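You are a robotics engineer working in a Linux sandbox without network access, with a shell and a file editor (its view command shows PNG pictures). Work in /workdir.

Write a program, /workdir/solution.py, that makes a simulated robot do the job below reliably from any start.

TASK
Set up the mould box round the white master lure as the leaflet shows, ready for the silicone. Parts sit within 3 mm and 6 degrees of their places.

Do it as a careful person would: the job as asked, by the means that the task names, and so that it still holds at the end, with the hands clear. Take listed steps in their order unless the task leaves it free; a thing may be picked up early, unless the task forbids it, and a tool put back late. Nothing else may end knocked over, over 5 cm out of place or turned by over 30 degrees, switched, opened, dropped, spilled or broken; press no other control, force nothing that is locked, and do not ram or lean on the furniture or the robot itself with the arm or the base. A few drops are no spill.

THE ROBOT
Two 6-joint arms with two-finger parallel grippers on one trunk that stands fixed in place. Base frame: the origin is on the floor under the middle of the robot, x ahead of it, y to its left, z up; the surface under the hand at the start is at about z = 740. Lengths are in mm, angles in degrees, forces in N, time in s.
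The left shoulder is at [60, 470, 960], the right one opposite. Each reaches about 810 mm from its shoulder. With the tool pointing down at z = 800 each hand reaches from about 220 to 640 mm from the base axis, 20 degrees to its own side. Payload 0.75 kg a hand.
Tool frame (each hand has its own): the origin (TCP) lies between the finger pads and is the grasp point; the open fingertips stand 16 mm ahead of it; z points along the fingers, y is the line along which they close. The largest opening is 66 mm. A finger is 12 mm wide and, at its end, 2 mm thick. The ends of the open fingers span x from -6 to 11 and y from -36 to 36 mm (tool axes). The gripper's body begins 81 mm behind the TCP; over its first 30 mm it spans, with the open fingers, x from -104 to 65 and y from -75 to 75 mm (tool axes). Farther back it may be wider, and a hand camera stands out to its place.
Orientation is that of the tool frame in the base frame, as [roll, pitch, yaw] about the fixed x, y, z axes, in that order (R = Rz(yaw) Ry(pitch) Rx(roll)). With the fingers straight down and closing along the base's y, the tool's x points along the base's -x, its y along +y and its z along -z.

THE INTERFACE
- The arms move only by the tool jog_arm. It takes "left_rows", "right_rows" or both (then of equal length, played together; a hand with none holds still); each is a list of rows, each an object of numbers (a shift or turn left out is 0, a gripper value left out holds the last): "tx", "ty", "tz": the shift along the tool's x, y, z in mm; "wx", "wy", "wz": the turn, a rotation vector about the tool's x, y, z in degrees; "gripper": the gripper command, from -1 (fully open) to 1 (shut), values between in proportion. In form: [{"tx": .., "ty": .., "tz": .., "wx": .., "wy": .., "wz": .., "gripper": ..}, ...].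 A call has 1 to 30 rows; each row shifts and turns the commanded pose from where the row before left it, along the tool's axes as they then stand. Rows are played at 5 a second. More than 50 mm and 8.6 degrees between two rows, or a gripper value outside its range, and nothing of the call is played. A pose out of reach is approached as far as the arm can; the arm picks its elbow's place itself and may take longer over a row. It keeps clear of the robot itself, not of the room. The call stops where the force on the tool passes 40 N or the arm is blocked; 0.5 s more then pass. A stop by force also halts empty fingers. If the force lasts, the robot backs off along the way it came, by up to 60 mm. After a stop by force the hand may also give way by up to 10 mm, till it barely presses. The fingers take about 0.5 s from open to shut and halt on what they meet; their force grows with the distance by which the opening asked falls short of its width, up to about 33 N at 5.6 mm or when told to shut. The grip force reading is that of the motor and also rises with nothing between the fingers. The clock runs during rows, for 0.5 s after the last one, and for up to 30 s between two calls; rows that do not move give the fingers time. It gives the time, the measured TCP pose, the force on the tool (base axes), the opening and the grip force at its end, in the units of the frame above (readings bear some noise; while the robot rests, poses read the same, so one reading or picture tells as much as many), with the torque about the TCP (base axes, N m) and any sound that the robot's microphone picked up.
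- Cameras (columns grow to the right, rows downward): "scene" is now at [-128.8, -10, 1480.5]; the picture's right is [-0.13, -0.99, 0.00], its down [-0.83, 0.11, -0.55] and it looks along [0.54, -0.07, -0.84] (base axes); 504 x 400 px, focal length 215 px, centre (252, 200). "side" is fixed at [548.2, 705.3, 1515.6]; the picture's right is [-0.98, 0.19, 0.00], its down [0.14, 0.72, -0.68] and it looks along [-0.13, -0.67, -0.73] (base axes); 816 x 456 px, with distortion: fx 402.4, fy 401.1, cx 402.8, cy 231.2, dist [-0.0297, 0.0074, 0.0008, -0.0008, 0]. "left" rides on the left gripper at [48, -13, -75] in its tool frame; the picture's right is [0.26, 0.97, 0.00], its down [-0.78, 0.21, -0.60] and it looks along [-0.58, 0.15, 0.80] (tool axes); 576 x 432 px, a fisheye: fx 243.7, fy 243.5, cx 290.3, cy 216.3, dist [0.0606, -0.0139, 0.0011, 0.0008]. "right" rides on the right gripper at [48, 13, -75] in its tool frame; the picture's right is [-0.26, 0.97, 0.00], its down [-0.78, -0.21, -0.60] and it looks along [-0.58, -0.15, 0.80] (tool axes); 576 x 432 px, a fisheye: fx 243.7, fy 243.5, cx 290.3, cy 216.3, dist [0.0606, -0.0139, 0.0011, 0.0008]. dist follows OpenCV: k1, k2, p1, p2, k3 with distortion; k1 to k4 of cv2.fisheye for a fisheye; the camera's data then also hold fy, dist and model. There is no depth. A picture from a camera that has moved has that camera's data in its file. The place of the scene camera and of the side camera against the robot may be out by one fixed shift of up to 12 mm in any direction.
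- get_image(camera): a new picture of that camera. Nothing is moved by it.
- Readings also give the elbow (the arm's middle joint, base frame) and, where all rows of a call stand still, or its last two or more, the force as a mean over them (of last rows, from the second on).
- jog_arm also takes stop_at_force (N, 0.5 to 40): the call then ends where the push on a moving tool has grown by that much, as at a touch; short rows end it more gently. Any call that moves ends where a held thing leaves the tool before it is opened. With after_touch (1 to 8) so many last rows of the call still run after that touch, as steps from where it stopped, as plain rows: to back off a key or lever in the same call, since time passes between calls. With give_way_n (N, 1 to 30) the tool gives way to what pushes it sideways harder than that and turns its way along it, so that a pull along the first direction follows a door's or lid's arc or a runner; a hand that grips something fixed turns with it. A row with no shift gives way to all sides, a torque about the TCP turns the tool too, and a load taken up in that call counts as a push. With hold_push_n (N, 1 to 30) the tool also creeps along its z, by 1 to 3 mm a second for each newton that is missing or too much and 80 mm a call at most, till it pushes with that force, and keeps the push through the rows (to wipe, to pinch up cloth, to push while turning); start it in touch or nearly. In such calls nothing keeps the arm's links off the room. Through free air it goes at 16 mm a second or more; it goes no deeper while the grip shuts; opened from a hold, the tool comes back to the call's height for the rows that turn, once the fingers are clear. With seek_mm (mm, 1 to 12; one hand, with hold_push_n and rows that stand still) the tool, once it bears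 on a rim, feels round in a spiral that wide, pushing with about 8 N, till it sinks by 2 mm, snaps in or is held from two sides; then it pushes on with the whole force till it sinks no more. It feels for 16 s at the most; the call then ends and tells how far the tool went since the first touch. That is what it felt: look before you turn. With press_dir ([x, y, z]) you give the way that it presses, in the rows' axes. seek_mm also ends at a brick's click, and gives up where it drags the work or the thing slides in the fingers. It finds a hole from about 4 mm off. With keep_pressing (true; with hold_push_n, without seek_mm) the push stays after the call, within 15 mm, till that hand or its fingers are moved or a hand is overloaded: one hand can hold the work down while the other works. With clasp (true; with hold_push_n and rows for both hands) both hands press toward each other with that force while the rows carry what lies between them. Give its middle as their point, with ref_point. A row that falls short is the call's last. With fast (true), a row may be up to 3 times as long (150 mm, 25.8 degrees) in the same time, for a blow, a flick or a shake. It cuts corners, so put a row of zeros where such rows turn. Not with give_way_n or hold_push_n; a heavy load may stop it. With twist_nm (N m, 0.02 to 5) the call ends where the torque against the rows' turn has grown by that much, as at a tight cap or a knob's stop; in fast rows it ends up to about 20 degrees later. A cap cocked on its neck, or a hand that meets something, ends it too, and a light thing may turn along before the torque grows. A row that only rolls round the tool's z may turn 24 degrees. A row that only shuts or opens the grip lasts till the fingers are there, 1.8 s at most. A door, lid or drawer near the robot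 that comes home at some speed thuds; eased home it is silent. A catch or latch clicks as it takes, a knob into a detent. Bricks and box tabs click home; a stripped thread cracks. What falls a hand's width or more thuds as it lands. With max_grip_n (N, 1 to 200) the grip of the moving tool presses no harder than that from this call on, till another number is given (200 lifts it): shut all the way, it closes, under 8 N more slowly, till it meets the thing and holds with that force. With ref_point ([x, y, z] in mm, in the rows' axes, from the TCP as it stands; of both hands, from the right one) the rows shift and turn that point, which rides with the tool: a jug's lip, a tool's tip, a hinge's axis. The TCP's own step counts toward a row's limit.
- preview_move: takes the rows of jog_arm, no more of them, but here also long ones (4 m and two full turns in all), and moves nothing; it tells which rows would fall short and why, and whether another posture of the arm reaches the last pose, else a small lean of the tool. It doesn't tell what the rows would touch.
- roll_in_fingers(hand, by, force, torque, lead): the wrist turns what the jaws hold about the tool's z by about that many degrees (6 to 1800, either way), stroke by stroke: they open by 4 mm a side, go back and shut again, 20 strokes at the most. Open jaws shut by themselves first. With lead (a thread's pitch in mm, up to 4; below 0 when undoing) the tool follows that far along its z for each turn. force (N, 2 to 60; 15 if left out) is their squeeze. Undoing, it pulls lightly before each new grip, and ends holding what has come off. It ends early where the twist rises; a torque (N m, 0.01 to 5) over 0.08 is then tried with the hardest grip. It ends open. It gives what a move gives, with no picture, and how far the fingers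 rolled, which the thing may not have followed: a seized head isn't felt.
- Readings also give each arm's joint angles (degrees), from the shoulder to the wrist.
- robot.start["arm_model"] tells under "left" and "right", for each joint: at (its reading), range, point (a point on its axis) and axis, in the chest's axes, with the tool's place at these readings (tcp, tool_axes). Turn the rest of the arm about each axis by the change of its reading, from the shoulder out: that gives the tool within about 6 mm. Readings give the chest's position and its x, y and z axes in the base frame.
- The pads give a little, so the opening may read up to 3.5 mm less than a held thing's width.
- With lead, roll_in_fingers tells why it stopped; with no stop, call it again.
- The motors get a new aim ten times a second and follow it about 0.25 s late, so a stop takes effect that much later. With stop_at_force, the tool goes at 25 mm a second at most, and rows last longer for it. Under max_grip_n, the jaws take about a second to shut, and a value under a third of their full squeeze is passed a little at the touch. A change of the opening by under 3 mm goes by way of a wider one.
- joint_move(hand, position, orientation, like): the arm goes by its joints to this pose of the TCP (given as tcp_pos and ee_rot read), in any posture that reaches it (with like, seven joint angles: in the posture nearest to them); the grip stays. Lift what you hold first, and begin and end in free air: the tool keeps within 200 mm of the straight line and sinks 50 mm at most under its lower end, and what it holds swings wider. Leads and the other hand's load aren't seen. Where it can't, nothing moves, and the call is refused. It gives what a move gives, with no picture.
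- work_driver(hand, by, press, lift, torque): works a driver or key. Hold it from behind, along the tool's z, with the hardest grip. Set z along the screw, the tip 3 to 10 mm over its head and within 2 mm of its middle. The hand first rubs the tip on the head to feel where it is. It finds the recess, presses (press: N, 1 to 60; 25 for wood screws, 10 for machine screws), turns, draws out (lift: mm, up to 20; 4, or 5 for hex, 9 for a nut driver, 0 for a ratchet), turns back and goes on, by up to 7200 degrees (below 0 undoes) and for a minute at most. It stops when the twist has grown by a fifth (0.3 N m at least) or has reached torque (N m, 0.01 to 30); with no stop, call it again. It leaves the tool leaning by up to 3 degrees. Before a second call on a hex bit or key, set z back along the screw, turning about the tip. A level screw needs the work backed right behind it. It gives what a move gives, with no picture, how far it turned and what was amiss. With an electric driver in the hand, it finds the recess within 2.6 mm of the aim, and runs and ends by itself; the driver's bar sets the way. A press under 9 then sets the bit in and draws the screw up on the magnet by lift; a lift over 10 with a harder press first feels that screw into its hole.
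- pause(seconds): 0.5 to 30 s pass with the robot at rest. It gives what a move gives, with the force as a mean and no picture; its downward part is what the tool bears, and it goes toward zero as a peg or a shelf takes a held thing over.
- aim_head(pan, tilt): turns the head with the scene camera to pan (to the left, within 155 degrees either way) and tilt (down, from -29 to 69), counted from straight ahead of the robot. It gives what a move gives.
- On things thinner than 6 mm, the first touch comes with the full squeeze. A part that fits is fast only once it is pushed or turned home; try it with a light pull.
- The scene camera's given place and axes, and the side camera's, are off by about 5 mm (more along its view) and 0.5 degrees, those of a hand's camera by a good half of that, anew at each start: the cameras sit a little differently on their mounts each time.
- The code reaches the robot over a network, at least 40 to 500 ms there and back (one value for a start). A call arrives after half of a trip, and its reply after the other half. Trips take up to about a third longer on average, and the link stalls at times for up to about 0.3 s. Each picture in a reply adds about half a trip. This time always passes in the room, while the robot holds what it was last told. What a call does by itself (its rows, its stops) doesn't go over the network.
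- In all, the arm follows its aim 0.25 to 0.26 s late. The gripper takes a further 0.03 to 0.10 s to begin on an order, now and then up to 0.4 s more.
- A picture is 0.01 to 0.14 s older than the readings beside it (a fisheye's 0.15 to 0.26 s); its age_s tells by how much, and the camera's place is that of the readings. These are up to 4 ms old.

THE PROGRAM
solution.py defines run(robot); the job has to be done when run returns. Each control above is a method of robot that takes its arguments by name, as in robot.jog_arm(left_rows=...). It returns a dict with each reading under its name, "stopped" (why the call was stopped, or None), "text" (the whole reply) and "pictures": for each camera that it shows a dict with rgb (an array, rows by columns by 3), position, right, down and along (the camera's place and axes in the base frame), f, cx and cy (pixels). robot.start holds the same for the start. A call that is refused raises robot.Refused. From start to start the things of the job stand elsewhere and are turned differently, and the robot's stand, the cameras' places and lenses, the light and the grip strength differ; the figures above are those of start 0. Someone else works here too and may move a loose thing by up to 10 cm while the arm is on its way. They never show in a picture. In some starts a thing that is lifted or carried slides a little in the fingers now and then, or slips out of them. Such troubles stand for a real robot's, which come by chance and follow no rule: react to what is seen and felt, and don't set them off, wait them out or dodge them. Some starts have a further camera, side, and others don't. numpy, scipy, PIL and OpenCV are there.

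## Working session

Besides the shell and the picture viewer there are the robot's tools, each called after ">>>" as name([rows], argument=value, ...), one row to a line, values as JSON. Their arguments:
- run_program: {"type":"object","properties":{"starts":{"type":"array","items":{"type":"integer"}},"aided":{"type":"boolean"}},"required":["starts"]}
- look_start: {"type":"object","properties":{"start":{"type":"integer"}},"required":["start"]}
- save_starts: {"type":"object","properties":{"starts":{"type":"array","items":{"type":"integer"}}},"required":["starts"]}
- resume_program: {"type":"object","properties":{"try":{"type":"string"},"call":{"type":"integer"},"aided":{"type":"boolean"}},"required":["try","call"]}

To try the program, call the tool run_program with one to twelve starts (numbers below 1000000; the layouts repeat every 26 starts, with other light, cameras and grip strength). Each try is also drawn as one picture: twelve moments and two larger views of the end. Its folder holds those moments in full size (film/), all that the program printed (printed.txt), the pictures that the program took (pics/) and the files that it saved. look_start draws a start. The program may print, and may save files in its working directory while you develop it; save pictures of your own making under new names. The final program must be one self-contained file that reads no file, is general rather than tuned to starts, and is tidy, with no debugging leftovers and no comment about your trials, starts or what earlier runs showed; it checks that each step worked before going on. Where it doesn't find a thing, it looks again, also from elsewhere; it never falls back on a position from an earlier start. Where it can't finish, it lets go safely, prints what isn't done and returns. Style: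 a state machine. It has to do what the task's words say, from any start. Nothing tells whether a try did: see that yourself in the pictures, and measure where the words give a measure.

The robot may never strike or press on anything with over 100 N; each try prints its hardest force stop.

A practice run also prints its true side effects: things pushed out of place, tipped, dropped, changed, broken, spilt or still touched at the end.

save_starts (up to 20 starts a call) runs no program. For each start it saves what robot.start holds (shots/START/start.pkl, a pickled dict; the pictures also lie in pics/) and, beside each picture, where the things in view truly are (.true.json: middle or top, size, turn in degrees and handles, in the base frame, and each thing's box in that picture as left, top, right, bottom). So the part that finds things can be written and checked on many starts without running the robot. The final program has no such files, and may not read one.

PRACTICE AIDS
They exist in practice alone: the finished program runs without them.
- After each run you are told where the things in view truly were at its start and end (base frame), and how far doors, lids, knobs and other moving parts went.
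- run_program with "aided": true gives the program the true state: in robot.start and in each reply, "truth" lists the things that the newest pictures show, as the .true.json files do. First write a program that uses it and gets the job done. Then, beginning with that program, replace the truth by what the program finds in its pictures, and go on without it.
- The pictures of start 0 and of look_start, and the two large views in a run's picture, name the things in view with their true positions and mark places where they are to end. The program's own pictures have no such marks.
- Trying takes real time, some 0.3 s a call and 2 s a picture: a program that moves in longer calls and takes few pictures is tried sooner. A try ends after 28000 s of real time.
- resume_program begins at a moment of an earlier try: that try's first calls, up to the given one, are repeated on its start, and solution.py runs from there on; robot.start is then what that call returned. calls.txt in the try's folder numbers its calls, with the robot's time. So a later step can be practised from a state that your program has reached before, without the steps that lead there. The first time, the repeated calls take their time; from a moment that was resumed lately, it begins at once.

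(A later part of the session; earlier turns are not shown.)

```bash
cd /workdir && cat parts/00* parts/10_math.py parts/20_shapes.py parts/25_parts.py 2>/dev/null
```

```text
import collections
import copy
import enum
import itertools

import cv2
import numpy as np
from scipy.ndimage import gaussian_filter1d
from scipy.optimize import least_squares, linear_sum_assignment
from scipy.spatial import ConvexHull
from scipy.spatial.transform import Rotation

cv2.setNumThreads(1)
RNG = np.random.default_rng(0)

# ---------------------------------------------------------------- poses (mm, degrees)

X, Y, Z = np.eye(3)
norm = np.linalg.norm


def unit(v):
    return v / (norm(v, axis=-1, keepdims=True) + 1e-12)


def rot(w):
    return cv2.Rodrigues(np.radians(np.asarray(w, float)))[0]


def rx(a):
    return rot(X * a)


def ry(a):
    return rot(Y * a)


def rz(a):
    return rot(Z * a)


def rotvec(R):
    return np.degrees(Rotation.from_matrix(R).as_rotvec())


def pose(R=None, p=(0, 0, 0)):
    T = np.eye(4)
    if R is not None:
        T[:3, :3] = R
    T[:3, 3] = p
    return T


def shift(*p):
    return pose(None, np.hstack(p))


def inv(T):
    return pose(T[:3, :3].T, -T[:3, :3].T @ T[:3, 3])


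def apply(T, points):
    return np.asarray(points, float) @ T[:3, :3].T + T[:3, 3]


def step(d):
    """The pose that shifts by d[:3] and turns by d[3:]."""
    return pose(rot(d[3:]), d[:3])


def gap(A, B):
    """The step that leads from pose A to pose B, in A's axes."""
    D = inv(A) @ B
    return np.r_[D[:3, 3], rotvec(D[:3, :3])]


def nudge(T, d):
    """T shifted and turned about its own origin, along the base's axes."""
    return pose(rot(d[3:]) @ T[:3, :3], T[:3, 3] + d[:3])


def heading(v):
    return np.degrees(np.arctan2(v[1], v[0]))


def angle(a, b):
    return np.degrees(np.arccos(np.clip(unit(a) @ unit(b), -1, 1)))


def wrap(a):
    return (a + 180.) % 360. - 180.


def turn_onto(a, b):
    """The least rotation that takes direction a to direction b."""
    return rot(unit(np.cross(a, b)) * angle(a, b))


# ---------------------------------------------------------------- the arms' kinematics

HANDS = {'left': -1, 'right': 1}
DOWN = np.diag([-1., 1, -1])
UPPER_ARM, ELBOW_BEND, FOREARM, WRIST_TO_TCP = 305.85, 11.225, 300., 199.75


def shoulder(hand):
    return np.array([60., -470. * HANDS[hand], 960.])


def links(hand, q):
    """The tool's pose, each joint's axis, and a point on each axis."""
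    s, base = HANDS[hand], shoulder(hand)
    waist = rz(s * q[0])
    fore = waist @ ry(q[1] + q[2])
    rolled = fore @ rz(s * q[3])
    R = rolled @ ry(q[4]) @ rz(s * q[5])
    elbow = base + waist @ ry(q[1] + ELBOW_BEND)[:, 2] * UPPER_ARM
    wrist = elbow + fore[:, 2] * FOREARM
    axes = np.array([s * Z, waist[:, 1], waist[:, 1], s * fore[:, 2], rolled[:, 1], s * R[:, 2]])
    return pose(R, wrist + R[:, 2] * WRIST_TO_TCP), axes, np.array([base, base, elbow, wrist, wrist, wrist])


def forward(hand, q):
    return links(hand, q)[0]


def inverse(hand, T):
    """Joint angles for one tool pose or a stack of them; the elbow is straight where a pose is out of reach."""
    s = HANDS[hand]
    w = T[..., :3, 3] - T[..., :3, 2] * WRIST_TO_TCP - shoulder(hand)
    c = np.clip(((w * w).sum(-1) - UPPER_ARM ** 2 - FOREARM ** 2) / (2 * UPPER_ARM * FOREARM), -1, 1)
    bend, waist = np.arccos(c), np.arctan2(w[..., 1], w[..., 0])
    lean = (np.arctan2(np.hypot(w[..., 0], w[..., 1]), w[..., 2])
            - np.arctan2(FOREARM * np.sin(bend), UPPER_ARM + FOREARM * c))
    across = np.stack([-np.sin(waist), np.cos(waist), 0 * waist], -1)
    fore = np.stack([np.cos(waist) * np.sin(lean + bend), np.sin(waist) * np.sin(lean + bend), np.cos(lean + bend)], -1)
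    M = np.stack([np.cross(across, fore), across, fore], -2) @ T[..., :3, :3]
    q = np.stack([s * waist, lean, bend, s * np.arctan2(M[..., 1, 2], M[..., 0, 2]),
                  np.arccos(np.clip(M[..., 2, 2], -1, 1)), s * np.arctan2(M[..., 2, 1], -M[..., 2, 0])], -1)
    return np.degrees(q) + (0, -ELBOW_BEND, ELBOW_BEND, 0, 0, 0)


def strain(q, slack=0.):
    """How awkward postures are; infinite beyond the joints' ranges, at full stretch or with a straight wrist."""
    waist, lean, elbow, roll, pitch, spin = np.moveaxis(q, -1, 0)
    fold = 110 + 8 * np.cos(np.radians(spin))
    room = np.min([115 - np.abs(waist), 66 - lean, elbow - 26, 150 - elbow, 125 - np.abs(roll), pitch - 18, fold - pitch,
                   166 - np.abs(spin)], 0)
    cost = (np.maximum(48 - elbow, 0) / 18) ** 2 + (np.maximum(40 - pitch, 0) / 18) ** 2 + .3 * (spin / 170) ** 4
    return np.where(room + slack > 0, cost, np.inf)


def gravity_load(hand, q):
    """The torque (N m) that the arm's own weight puts on each joint."""
    T, axes, points = links(hand, q)
    masses = ((1, .8, .3 * points[1] + .7 * points[2]), (2, .75, .4 * points[2] + .6 * points[3]),
              (5, .75, apply(T, (-20, 0, -100))))
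    load = np.zeros(6)
    for last, mass, at in masses:
        load[:last + 1] += (np.cross(at - points, -9.81e-3 * mass * Z) * axes).sum(1)[:last + 1]
    return load


# ---------------------------------------------------------------- shapes

class Solid:
    """A convex piece of a shape."""

    def __init__(self, points):
        hull = ConvexHull(np.asarray(points, float))
        self.planes = np.unique(hull.equations.round(4), axis=0)
        self.points = hull.points[hull.vertices]
        self.middle = (self.points.min(0) + self.points.max(0)) / 2
        self.radius = norm(self.points - self.middle, axis=1).max()

    def distance(self, points):
        return (points @ self.planes[:, :3].T + self.planes[:, 3]).max(-1)

    def hides(self, eye, points, grow=0.):
        """Which of the points lie behind this solid as seen from the eye."""
        hidden = np.zeros(len(points), bool)
        near = norm(np.cross(unit(points - eye), self.middle - eye), axis=1) < self.radius + 3 * abs(grow)
        if near.any():
            a = self.planes[:, :3] @ eye + self.planes[:, 3] - grow
            b = points[near] @ self.planes[:, :3].T + self.planes[:, 3] - grow
            t = a / (a - b + 1e-12)
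            enter = np.where(a > 0, np.where(b < 0, t, 9), 0).max(1)
            hidden[near] = enter < np.where((a <= 0) & (b > 0), t, 1).min(1)
        return hidden


def block(xs, ys, zs):
    return Solid(list(itertools.product(xs, ys, zs)))


def rectangle(x, y, at=(0, 0)):
    return np.array([(x, -y), (x, y), (-x, y), (-x, -y)], float) + at


def circle(radius, at=(0, 0), count=16):
    a = np.arange(count) * 2 * np.pi / count
    return radius * np.c_[np.cos(a), np.sin(a)] + at


def crease(a, b, face, other, spacing=2.5):
    """Samples along an edge: point, direction and the normals of the faces that meet there."""
    a, b = np.asarray(a, float), np.asarray(b, float)
    count = max(1, int(round(norm(b - a) / spacing)))
    along = (np.arange(count)[:, None] + .5) / count
    return np.hstack([a + along * (b - a), np.tile(np.r_[unit(b - a), face, other], (count, 1))])


def rim(outline, z, face=Z, spacing=2.5):
    """The creases round an anticlockwise outline; a clockwise one is the rim of a hole."""
    ends = np.c_[outline, np.full(len(outline), z)]
    return np.vstack([crease(a, b, face, unit(np.cross(b - a, Z)), spacing) for a, b in zip(ends, np.roll(ends, -1, 0))])


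def prism(outline, low, high, spacing=2.5, upright_spacing=2.5):
    outline = np.asarray(outline, float)
    sides = unit(np.cross(np.c_[np.roll(outline, -1, 0) - outline, np.zeros(len(outline))], Z))
    upright = [crease((*p, low), (*p, high), a, b, upright_spacing)
               for p, a, b in zip(outline, sides, np.roll(sides, 1, 0)) if np.cross(b, a)[2] > .5]
    return np.vstack([rim(outline, high, Z, spacing), rim(outline, low, -Z, spacing), *upright])


def apply_to_creases(T, creases):
    return np.hstack([apply(T, creases[:, :3]), (creases[:, 3:].reshape(-1, 3) @ T[:3, :3].T).reshape(-1, 9)])


def polyhedron(points, spacing=1.5):
    """The creases of the convex body round the points."""
    hull = ConvexHull(points)
    faces = hull.equations[:, :3]
    return np.vstack([crease(*hull.points[np.delete(hull.simplices[i], k)], faces[i], faces[j], spacing)
                      for i, around in enumerate(hull.neighbors) for k, j in enumerate(around)
                      if i < j and faces[i] @ faces[j] < .9999])


def skin_of(rings):
    """Pairs of neighbouring points, each with its normal, on the smooth body through a stack of closed rings."""
    normals = unit(np.cross(np.roll(rings, -1, 1) - np.roll(rings, 1, 1), np.gradient(rings, axis=0)))
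    grid = np.dstack([rings, normals])
    return np.vstack([np.dstack([grid, np.roll(grid, 1, 1)]).reshape(-1, 12),
                      np.dstack([grid[1:, ::4], grid[:-1, ::4]]).reshape(-1, 12)])


class Shape:
    """What a thing looks like and the room it takes: creases, a smooth skin, convex solids."""

    def __init__(self, solids, creases=(), skin=()):
        self.solids = solids
        self.creases = np.vstack([np.zeros((0, 12)), *creases])
        self.skin = np.vstack([np.zeros((0, 12)), *skin])
        self.corners = np.vstack([s.points for s in solids])
        self.radius = norm(self.corners, axis=1).max()

    def hides(self, eye, points, grow=0.):
        return np.any([s.hides(eye, points, grow) for s in self.solids], 0)

    def outline(self, eye):
        """Points and directions of the edges seen from the eye, and which of them border the background."""
        c = self.creases
        sight = unit(eye - c[:, :3])
        front = np.c_[(sight * c[:, 6:9]).sum(1), (sight * c[:, 9:]).sum(1)]
        sharp = (c[:, 6:9] * c[:, 9:]).sum(1) < .8
        seen = (front.max(1) > .02) & (sharp | (front.min(1) < 0) | (c[:, 6:9] == c[:, 9:]).all(1))
        a, b = (((eye - self.skin[:, i:i + 3]) * self.skin[:, i + 3:i + 6]).sum(1) for i in (0, 6))
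        grazed = a * b < 0
        share = (a[grazed] / (a - b)[grazed])[:, None]
        contour = self.skin[grazed, :6] * (1 - share) + self.skin[grazed, 6:] * share
        points = np.vstack([c[seen, :3], contour[:, :3]])
        outward = np.vstack([c[seen, 6:9] + c[seen, 9:], contour[:, 3:]])
        along = np.vstack([c[seen, 3:6], unit(np.cross(eye - contour[:, :3], contour[:, 3:]))])
        along[(np.cross(along, points - eye) * outward).sum(1) < 0] *= -1
        border = np.r_[front[seen].min(1) < 0, np.ones(grazed.sum(), bool)]
        clear = ~self.hides(eye, points, -.4)
        return points[clear], along[clear], border[clear]


def finger_solids(side):
    """One finger, with the inner face of its tip at y = 0."""
    blade = [(-1.2, 0, 16), (9, 0, 16), (-1.2, 1.5, 16), (9.4, 1.5, 16),
             (-27, 7, -57.5), (20, 5.4, -39.5), (21, 24.5, -41.5), (-8, 28, -59.5), (20, 7.5, -59.5)]
    knuckle = [(x, y, z) for x, z in circle(10.5, (17.5, -51), 12) for y in (7, 28.5)]
    root = list(itertools.product((-22, 19.5), (7.3, 29), (-57.5, -82)))
    return [Solid(np.array(points) * (1, side, 1)) for points in (blade, knuckle, root)]


FINGERS = {side: Shape(finger_solids(side)) for side in (1, -1)}
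TIP = np.array([4., 0, 16])


def finger_poses(tool, opening):
    return [(FINGERS[side], tool @ shift(0, side * opening / 2, 0)) for side in (1, -1)]


def finger_outline(opening):
    """The finger edges that stand out against the background in the hand's own camera."""
    lines = []
    for side in (1, -1):
        edges = [((-2.94, .52, 10.5), (-24.7, 6.48, -51.5)), ((9.83, 1.55, 12.5), (16.85, 16.64, -22.5))]
        lines += [crease(*((np.array(e) + (0, opening / 2, 0)) * (1, side, 1)), X, X, 1.5) for e in edges]
    return Shape([block((0, 1), (0, 1), (90, 91))], lines)


# ---------------------------------------------------------------- the parts, each about its own middle

TABLE, BOARD = 740., 749.
PLATE_TOP, RECESS_DEPTH, SOCKET_DEPTH = 11.25, 2.3, 11.
SOCKETS = [(x, y) for x in (103, -103) for y in (32, -32)]
BED_TOP = 8.
HOLES = [(x, y) for x in (-79, 66.2) for y in (19, -19)]
CAVITY_X = [-84.5, -83, -80, -76, -70, -62, -54, -45, -35, -25, -12, 0, 15, 30, 45, 58, 62, 65]
CAVITY_LEFT = [1.2, 3.5, 7.2, 9.9, 12.3, 14.7, 16.6, 18.6, 20.6, 21.2, 20.1, 18.4, 15.2, 11.8, 8.5, 5.5, 4.2, 1.8]
CAVITY_RIGHT = [-.8, -2.8, -5.5, -7.8, -11, -14.4, -16.4, -17.1, -17.5, -17.6, -17.2, -16.8, -14.6, -12, -9.6, -7.1, -5.4, -2.4]


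def plate_shape():
    top, floor = PLATE_TOP, PLATE_TOP - RECESS_DEPTH
    solids = [block((-135, 135), (-60, 60), (-top, top - SOCKET_DEPTH)), block((-92.5, 92.5), (-29.5, 29.5), (0, floor)),
              block((-100.5, 100.5), (-21.5, 21.5), (0, floor))]
    creases = [prism(rectangle(135, 60), -top, top, 4)]
    for s in (1, -1):
        solids += [block((-135, 135), (s * 42.5, s * 60), (0, top)), block((s * 113.5, s * 135), (-60, 60), (0, top)),
                   block((-92.5, 92.5), (s * 29.5, s * 60), (0, top)), block((s * 100.5, s * 135), (-21.5, 21.5), (0, top))]
        for a, b, inward in (((-90, 29.5), (90, 29.5), -Y), ((100.5, -20), (100.5, 20), -X)):
            a, b = s * np.array(a), s * np.array(b)
            creases += [crease((*a, floor), (*b, floor), s * inward, s * inward, 4),
                        crease((*a, top), (*b, top), -s * inward, -s * inward, 4)]
    for x, y in SOCKETS:
        edge = rim(rectangle(10.5, 10.5, (x, y))[::-1], top)
        creases.append(edge[(np.abs(edge[:, 0]) > 100.5) | (np.abs(edge[:, 1]) > 29.5)])
    return Shape(solids, creases)


def bed_shape():
    corner = [(100, 21), (92.1, 21), (92.1, 29)]
    half = [(x, -y) for x, y in corner[::-1]] + corner
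    cavity = list(zip(CAVITY_X, CAVITY_LEFT)) + list(zip(CAVITY_X, CAVITY_RIGHT))[::-1]
    pocket = [(69.2, 4.7), (98.5, 10.6), (98.5, -10.6), (69.2, -4.7)]
    holes = [cavity, pocket] + [circle(5, at)[::-1] for at in HOLES]
    return Shape([block((-100, 100), (-21, 21), (-8, 8)), block((-92.1, 92.1), (-29, 29), (-8, 8))],
                 [prism(half + [(-x, -y) for x, y in half], -8, 8, 3)] + [rim(np.array(h), BED_TOP, Z, 3) for h in holes])


def lure_shape():
    x = np.r_[-83.9, -83.5, np.arange(-82.5, 64, 2), 64.4, 64.9]
    left, right = (np.interp(x, CAVITY_X, side) for side in (CAVITY_LEFT, CAVITY_RIGHT))
    half, a = np.maximum((left - right) / 2 - .9, .4)[:, None], np.arange(24) * np.pi / 12
    rings = np.stack([x[:, None] + 0 * a, (left + right)[:, None] / 2 + half * np.cos(a), .54 * half * np.sin(a)], -1)
    rings -= LURE_AT
    return Shape([Solid(rings[i:j:4, ::3].reshape(-1, 3) * (1, .92, .92)) for i, j in ((1, 46), (45, 78))],
                 skin=[skin_of(rings)])


def wedge_shape():
    points = np.array([(x, side * y, z - 9.5) for side in (1, -1) for x, y, z in (
        (-14, 3.8, 0), (14, 10, 0), (-14, 3.7, 10), (14, 10, 11), (-12.9, 2.5, 13.9), (12.3, 7.8, 18.6))])
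    return Shape([Solid(points)], [polyhedron(points)])


def peg_shape():
    def ring(radius, z):
        return np.c_[circle(radius), np.full(16, z)]
    shoulder_rim = rim(circle(4.15), 8.4)
    shoulder_rim[:, 6:9] = unit(shoulder_rim[:, 9:] + .7 * Z)
    return Shape([Solid(np.vstack([ring(4, -10.5), ring(4.15, 8.4), ring(2.6, 10.5)]))],
                 [rim(circle(4), -10.5, -Z), shoulder_rim, rim(circle(2.6), 10.5)],
                 [skin_of(np.array([ring(4 + .15 * k, -10 + 18 * k) for k in np.linspace(0, 1, 13)]))])


def post_shape():
    side = [(9.85, -9.85), (9.85, -3.2), (5.4, -3.2), (5.4, 3.2), (9.85, 3.2)]
    outline = [(rz(90 * k) @ (x, y, 0))[:2] for k in range(4) for x, y in side]
    bars = [block((s * 3.2, s * 9.85), (t * 3.2, t * 9.85), (-31, 31)) for s in (1, -1) for t in (1, -1)]
    return Shape([block((-5.4, 5.4), (-5.4, 5.4), (-31, 31))] + bars, [prism(outline, -31, 31, 1.5, 4)])


def wall_shape(half):
    points = np.array([(s * x, t * y, z) for s in (1, -1) for t in (1, -1) for z in (25, -25)
                       for x, y in ((half - 1.3, 2.3), (half, 1.3))])
    return Shape([Solid(points)], [polyhedron(points, 2.5)])


def board_shape(fittings):
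    """A wooden board, its top at z = 0, with blocks (x, y, half length, half width, height) on it."""
    boxes = [((0, 0, 145, 120), -9, 0)] + [(f[:4], 0, f[4]) for f in fittings]
    return Shape([block((x - a, x + a), (y - b, y + b), (low, high)) for (x, y, a, b), low, high in boxes],
                 [prism(rectangle(a, b, (x, y)), low, high, 4) for (x, y, a, b), low, high in boxes])


LURE_AT = np.array([-9.5, 1.7, 0])
PLATE, BED = plate_shape(), bed_shape()
LURE, WEDGE, PEG, POST = lure_shape(), wedge_shape(), peg_shape(), post_shape()
LONG_WALL, SHORT_WALL = wall_shape(97), wall_shape(26)
PARTS_BOARD = board_shape([(100, 0, 15, 90, 7)])
WALLS_BOARD = board_shape([(-85, 0, 21, 105, 7)] + [(x + side * 7, end * y, 4, 15, 12) for side in (1, -1) for end in (1, -1)
                                                    for x, y in ((-15, 55), (50, 60), (115, 60))])
LANDMARKS = {'plate': PLATE, 'parts board': PARTS_BOARD, 'walls board': WALLS_BOARD}
RACK = [(kind, pose(rz(-90), (x, y, 28))) for kind, x, y in (
    ('short wall', -15, 55), ('short wall', -15, -55), ('long wall', 50, 0), ('long wall', 115, 0))]
```

```bash
cd /workdir && cat parts/30_vision.py parts/40_scene.py
```

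```text
# ---------------------------------------------------------------- pictures

class View:
    """A picture with its lens and the camera's pose in the base frame."""

    def __init__(self, picture):
        self.rgb = np.ascontiguousarray(picture['rgb'][..., :3])
        self.focal = np.array([picture['f'], picture.get('fy', picture['f'])])
        self.centre = np.array([picture['cx'], picture['cy']])
        self.fisheye = picture.get('model') == 'fisheye'
        self.dist = np.array(picture.get('dist', np.zeros(4)), float)[:4] * (1, 1, self.fisheye, self.fisheye)
        u, _, vt = np.linalg.svd(np.column_stack([picture['right'], picture['down'], picture['along']]))
        self.pose = pose(u @ vt, picture['position'])
        self.tone = np.log(cv2.GaussianBlur(self.rgb.astype(np.float32), (0, 0), .7) + 40)
        self.arm, self.joints, self.opening, self.mount = None, None, 0., np.eye(4)

    def _stretch(self, t):
        return 1 + np.polyval([*self.dist[::-1], 0], t * t)

    def image_of(self, points):
        """Pixels of points in the camera's own frame."""
        r = np.hypot(points[..., 0], points[..., 1]) + 1e-9
        t = np.arctan2(r, points[..., 2])
        t = np.minimum(t, 1.5) if self.fisheye else np.tan(np.minimum(t, 1.2))
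        return points[..., :2] * (t * self._stretch(t) / r)[..., None] * self.focal + self.centre

    def project(self, points):
        return self.image_of(apply(inv(self.pose), points))

    def rays(self, pixels):
        x = (np.asarray(pixels, float) - self.centre) / self.focal
        t = r = norm(x, axis=-1) + 1e-9
        for _ in range(6):
            t = r / self._stretch(t)
        t = t if self.fisheye else np.arctan(t)
        return np.concatenate([x * (np.sin(t) / r)[..., None], np.cos(t)[..., None]], -1) @ self.pose[:3, :3].T

    def on_plane(self, pixels, z):
        rays = self.rays(pixels)
        return self.eye + rays * ((z - self.eye[2]) / np.minimum(rays[..., 2], -1e-3))[..., None]

    @property
    def eye(self):
        return self.pose[:3, 3]

    @property
    def tool(self):
        return self.pose @ inv(self.mount)

    def colours(self, pixels):
        """Redness, yellowness and lightness at the pixels, as logarithms."""
        red, green, blue = np.moveaxis(np.log(np.exp(sample(self.tone, pixels)) - 30), -1, 0)
        return np.stack([red - green, green - blue, blue], -1)

    def framed(self, pixels, margin=4):
        height, width = self.rgb.shape[:2]
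        inside = ((pixels >= margin) & (pixels < (width - 1 - margin, height - 1 - margin))).all(-1)
        return inside & (norm(pixels - self.centre, axis=-1) < (1.15 * self.focal[0] - margin if self.fisheye else 1e4))

    def sees(self, points, blockers=(), grow=1.2):
        """Which points are in the picture and hidden neither by the fingers nor by the blockers."""
        seen = self.framed(self.project(points))
        for shape, T in [*(finger_poses(self.tool, self.opening) if self.arm else ()), *blockers]:
            if seen.any():
                local = inv(T)
                seen[seen] = ~shape.hides(apply(local, self.eye), apply(local, points[seen]), grow)
        return seen


def sample(image, pixels):
    pixels = pixels.astype(np.float32)
    return cv2.remap(image, pixels[..., 0], pixels[..., 1], cv2.INTER_LINEAR, borderMode=cv2.BORDER_REPLICATE)


class Edges:
    """The edges that a shape at pose T shows in a view, and how they shift with that pose."""

    def __init__(self, view, shape, T, blockers=(), most=500):
        points, along, border = shape.outline(apply(inv(T), view.eye))
        keep = np.flatnonzero(view.sees(apply(T, points), blockers))
        keep = keep[np.linspace(0, len(keep) - 1, min(most, len(keep))).astype(int)]
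        points, along, M = points[keep], along[keep], inv(view.pose) @ T
        self.view, self.points, self.border, self.count = view, points, border[keep], len(keep)
        self.pixels = view.image_of(apply(M, points))
        slopes = np.stack([view.image_of(apply(M, points + .01 * e)) - self.pixels for e in np.eye(3)], -1) / .01
        self.tangent = unit(np.einsum('nij,nj->ni', slopes, along))
        self.normal = self.tangent[:, ::-1] * (1, -1)
        moves = np.einsum('ni,nij->nj', self.normal, slopes)
        self.jacobian = np.hstack([moves, np.radians(np.cross(points, moves))])

    def strength(self, reach):
        """How much the picture changes across each edge, at offsets of half a pixel up to the reach."""
        offsets = np.arange(-reach - 1, reach + 1.01, .5)
        at = self.pixels[:, None] + offsets[:, None] * self.normal[:, None]
        tone = sum(sample(self.view.tone, at + k * self.tangent[:, None]) for k in (-1.3, 0, 1.3)) / 3
        slope = (tone[:, 4:] - tone[:, :-4]) / 2
        grey = slope.mean(2)
        return offsets[2:-2], np.sqrt(grey ** 2 + 4 * ((slope - grey[..., None]) ** 2).mean(2))

    def nearest(self, reach):
        """Offset and strength of the picture's edge nearest to each of the shape's."""
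        offsets, E = self.strength(reach + 1)
        peak = (E[:, 1:-1] >= E[:, :-2]) & (E[:, 1:-1] > E[:, 2:])
        merit = peak * np.minimum(E[:, 1:-1], 2 * CLEAR_EDGE) * np.exp(-(offsets[1:-1] / reach) ** 2)
        k, i = merit.argmax(1) + 1, np.arange(self.count)
        a, b, c = E[i, k - 1], E[i, k], E[i, k + 1]
        return offsets[k] + .25 * (a - c) / np.minimum(a - 2 * b + c, -1e-6), b * (merit.max(1) > 0)


CLEAR_EDGE = .05


class Match:
    """A shape's pose as found in pictures, with how well it is pinned down and borne out."""

    def __init__(self, T, information=np.zeros((6, 6)), score=0., count=0):
        self.pose, self.information, self.score, self.count = T, information, score, count


def search(shape, T, views, spread, blockers=(), scales=(1, .5, .25), count=1500):
    """Tries poses round T, spread as given (columns: one-sigma steps), for the one richest in edges."""
    for scale in scales:
        tries = RNG.normal(size=(count, spread.shape[1])) @ spread.T * scale * RNG.uniform(.3, 1.3, (count, 1))
        tries[0], merit, seen = 0, np.zeros(count), 0
        for view in views:
            edges = Edges(view, shape, T, blockers, 200)
            if edges.count:
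                moved = tries @ edges.jacobian.T
                reach = int(min(45, np.percentile(np.abs(moved[:100]), 98) + 3))
                E = gaussian_filter1d(np.minimum(edges.strength(reach)[1] / (2 * CLEAR_EDGE), 1), max(1, reach / 6), 1)
                index = np.clip(np.round((moved + reach) * 2).astype(int), 0, E.shape[1] - 1)
                merit += E[np.arange(edges.count), index].sum(1)
                seen += edges.count
        T = T @ step(tries[merit.argmax()])
    return Match(T, score=merit.max() / (seen + 10), count=seen)


def refine(shape, T, views, spread, blockers=(), reaches=(4, 3, 2, 2), anchor=None):
    """Draws the shape's edges onto the pictures' by robust least squares, within the spread."""
    held = np.zeros(spread.shape[1]) if anchor is None else np.linalg.lstsq(spread, gap(anchor, T), rcond=None)[0]
    for reach in reaches:
        edges = [e for e in (Edges(view, shape, T, blockers) for view in views) if e.count]
        if sum(e.count for e in edges) < 8:
            return Match(T)
        offset, strength = np.hstack([e.nearest(reach) for e in edges])
        J = np.vstack([e.jacobian for e in edges])
        A, d = J @ spread, np.zeros(spread.shape[1])
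        for _ in range(6):
            weight = np.minimum(strength / CLEAR_EDGE, 1) ** 2 / (1 + ((offset - A @ d) / (.3 * reach)) ** 2) ** 2
            d = np.linalg.solve(A.T @ (A * weight[:, None]) + np.eye(len(d)), A.T @ (weight * offset) - held)
        T, held = T @ step(spread @ d), held + d
    agrees = (np.abs(offset - A @ d) < .9) * np.minimum(strength / CLEAR_EDGE, 1)
    return Match(T, J.T @ (J * weight[:, None]), agrees.mean(), len(agrees))


def locate(shape, T, views, spread, blockers=(), tries=1):
    matches = [refine(shape, search(shape, T, views, spread, blockers).pose, views, spread, blockers, anchor=T)
               for _ in range(tries)]
    return max(matches, key=lambda m: m.score)


def spread_about(T, frame, sigmas):
    """Steps of the pose T that shift it along, and turn it about, the axes of another frame."""
    columns = [gap(T, frame @ step(np.eye(6)[i] * .01) @ inv(frame) @ T) * s / .01 for i, s in enumerate(sigmas) if s]
    return np.array(columns).T


def upright_spread(T, sigmas):
    return spread_about(T, shift(T[:3, 3]), sigmas)


# ---------------------------------------------------------------- kinds of part and how they are gripped

Pinch = collections.namedtuple('Pinch', 'at spins width cost')


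class Kind:
    """A kind of part: how deep it sits in its place, and its grips as tool poses in its own frame."""

    def __init__(self, name, shape, depth, symmetries, pinches, tilts=55, skews=(0,)):
        self.name, self.shape, self.depth, self.skews = name, shape, depth, skews
        self.symmetries = np.array([pose(R) for R in symmetries])
        choices = [(pinch, spin, tilt) for pinch in pinches for spin in pinch.spins for tilt in range(-tilts, tilts + 1, 5)]
        self.grips = np.array([pose(rz(spin) @ ry(tilt) @ DOWN, pinch.at) @ shift(-TIP) for pinch, spin, tilt in choices])
        self.widths = np.array([pinch.width for pinch, _, _ in choices])
        self.grip_costs = np.array([pinch.cost for pinch, _, _ in choices])
        cloud = np.vstack([shape.corners, shape.creases[::2, :3], shape.skin[::20, :3]])
        chosen = [0]
        while len(chosen) < 60:
            chosen.append(norm(cloud[:, None] - cloud[chosen], axis=2).min(1).argmax())
        self.cloud = cloud[chosen]


def turns(count):
    return [rz(360 * i / count) for i in range(count)]


def wall_pinches(spots):
    return [Pinch((x, 0, z), (0,), 4.6, abs(x) / 30 + (z - 10) / 10) for x in spots for z in (10, 15)]


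ACROSS, ALONG, SKEWS = (0, 180), (90, 270), (0, 15, -15, 30, -30, 45, -45)
KINDS = {kind.name: kind for kind in (
    Kind('bed', BED, RECESS_DEPTH, turns(1), [Pinch((x, 0, -1), ACROSS, 58, abs(x) / 15) for x in (0, 15, -15, 35, -35)]),
    Kind('lure', LURE, 7, turns(1), [Pinch((x, 0, -1), ACROSS, w, abs(x + 10) / 12) for x, w in ((-10, 36), (-25, 37), (8, 34))],
         skews=SKEWS),
    Kind('wedge', WEDGE, 6, turns(1), [Pinch((2, 0, 0), ACROSS, 17, 0), Pinch((0, 0, 0), ALONG, 28, 0)], skews=SKEWS[:5]),
    Kind('peg', PEG, 7, turns(24), [Pinch((x, 0, 2), (0,), 8.3, abs(x) / 4) for x in (0, 1.5, -1.5)], tilts=75),
    Kind('post', POST, SOCKET_DEPTH, turns(4) + [R @ rx(180) for R in turns(4)],
         [Pinch((0, 0, z), (0,), 19.7, cost) for z, cost in ((13, 0), (19, .3), (3, .8))], tilts=90, skews=SKEWS),
    Kind('long wall', LONG_WALL, 51, turns(2), wall_pinches((0, 20, -20, 45, -45))),
    Kind('short wall', SHORT_WALL, 51, turns(2), wall_pinches((0, 8, -8))))}


class Part:
    def __init__(self, kind, T):
        self.kind, self.pose, self.place = KINDS[kind], T, None


class Place:
    """Where a part belongs, in the frame of the plate or of the bed."""

    def __init__(self, kind, on, at, yaws=(0,)):
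        self.kind, self.on, self.poses, self.part = KINDS[kind], on, [pose(rz(yaw), at) for yaw in yaws], None


def places_in_order():
    """The leaflet's steps after the plate, each a list of places."""
    return [[Place('bed', 'plate', (0, 0, PLATE_TOP - RECESS_DEPTH + 8), (0, 180))],
            [Place('lure', 'bed', LURE_AT + (0, 0, BED_TOP + 2.5))],
            [Place('wedge', 'bed', (83.9, 0, BED_TOP - 6 + 9.5))],
            [Place('peg', 'bed', (x, y, BED_TOP - 7 + 10.5)) for x, y in HOLES],
            [Place('post', 'plate', (x, y, PLATE_TOP - SOCKET_DEPTH + 31)) for x, y in SOCKETS],
            [Place('long wall', 'plate', (0, y, PLATE_TOP + 25)) for y in (32, -32)],
            [Place('short wall', 'plate', (x, 0, PLATE_TOP + 25), (90,)) for x in (103, -103)]]


# ---------------------------------------------------------------- the table and what is in the way on it

def finger_cloud():
    points = np.vstack([polyhedron(solid.points, 5 if i == 0 else 12)[:, :3] for i, solid in enumerate(FINGERS[1].solids)])
    return np.vstack([FINGERS[1].solids[0].points, points[np.unique((points / 5).round(), axis=0, return_index=True)[1]]])


FINGER_CLOUD = finger_cloud()
HAND_BALLS = np.array([(x, y, -96, 16) for x in (-16, 16) for y in np.linspace(-62, 62, 7)]
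                      + [(x, y, z, 18) for x, z in ((-88, -108), (-74, -122)) for y in (-8, 8)]
                      + [(-45, 0, -122, 24), (0, 0, -130, 42), (0, 0, -170, 42), (0, 0, -205, 46)], float)
LEAFLET_HALF, LEAFLET_LENGTH, LEAFLET_LEAN = 208., 290., 25.
LEAFLET = Shape([Solid([(x, y, z) for y in (-LEAFLET_HALF, LEAFLET_HALF)
                        for x, _, z in (0 * X, 220 * X, ry(LEAFLET_LEAN) @ Z * LEAFLET_LENGTH)])],
                [apply_to_creases(pose(ry(LEAFLET_LEAN - 90)), rim(rectangle(LEAFLET_LENGTH / 2, LEAFLET_HALF, (LEAFLET_LENGTH / 2, 0)), 0, Z, 6))])
TABLE_WIDTH, TABLE_CORNER = 1200., 180.
TABLE_OUTLINE = np.array([(0, 0), (560, 0), (560, TABLE_WIDTH), *circle(TABLE_CORNER, (TABLE_CORNER, TABLE_WIDTH - TABLE_CORNER), 24)[6:13]])
ROOM = Shape([Solid([(x * (1 + (x == 560)), y, z) for x, y in TABLE_OUTLINE for z in (-60, 0)]), block((-600, 1200), (-100, 0), (-60, 900))],
             [edge[None] for edge in rim(TABLE_OUTLINE, 0, Z, 8) if edge[0] < 559])


class Scene:
    """What is known to stand where."""

    def __init__(self):
        self.fixtures = {}
        self.parts = []
        self.steps = places_in_order()

    @property
    def places(self):
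        return sum(self.steps, [])

    def base_of(self, place):
        return self.fixtures['plate'][1] if place.on == 'plate' else self.steps[0][0].part.pose

    def seats(self, place):
        return [self.base_of(place) @ T for T in place.poses]

    def things(self, but=()):
        """Shape and pose of everything, leaving out the named fixtures and the given parts."""
        return ([thing for name, thing in self.fixtures.items() if name not in but]
                + [(p.kind.shape, p.pose) for p in self.parts if p not in but and p.pose is not None])


class Obstacles:
    """Convex solids in the base frame, for quick distances."""

    def __init__(self, things):
        solids = [(solid, T) for shape, T in things for solid in shape.solids]
        self.planes = [solid.planes @ inv(T) for solid, T in solids]
        corners = [apply(T, solid.points) for solid, T in solids]
        self.low, self.high = np.array([c.min(0) for c in corners]), np.array([c.max(0) for c in corners])

    def distance(self, points, within=25.):
        """Each point's distance from the nearest solid, up to a limit."""
        found = np.full(len(points), within)
        for i in np.flatnonzero(((points.min(0) - within < self.high) & (points.max(0) + within > self.low)).all(1)):
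            outside = np.maximum(self.low[i] - points, points - self.high[i]).max(1)
            near = outside < found
            if near.any():
                d = (points[near] @ self.planes[i][:, :3].T + self.planes[i][:, 3]).max(1)
                found[near] = np.minimum(found[near], np.maximum(d, outside[near]))
        return found

    def floor(self, points):
        """The height of the highest surface at each point's x and y."""
        found = np.zeros(len(points))
        for planes, low, high in zip(self.planes, self.low, self.high):
            inside = np.flatnonzero(((points[:, :2] > low[:2]) & (points[:, :2] < high[:2])).all(1))
            if len(inside):
                up = planes[:, 2] > -1e-3
                z = -(points[inside, :2] @ planes[:, :2].T + planes[:, 3]) / np.where(up, np.maximum(planes[:, 2], 1e-3), planes[:, 2])
                top = z[:, up].min(1)
                found[inside] = np.maximum(found[inside], top * (top > z[:, ~up].max(1)))
        return found

    def from_fingers(self, tools, opening):
        points = np.vstack([(FINGER_CLOUD + (0, opening / 2, 0)) * (1, side, 1) for side in (1, -1)])
        return self.distance(np.vstack([apply(T, points) for T in tools])).min()

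    def from_body(self, hand, tools):
        balls = np.vstack([HAND_BALLS, (50, 13 * HANDS[hand], -88, 18)])
        return (self.distance(np.vstack([apply(T, balls[:, :3]) for T in tools]), 70) - np.tile(balls[:, 3], len(tools))).min()
```

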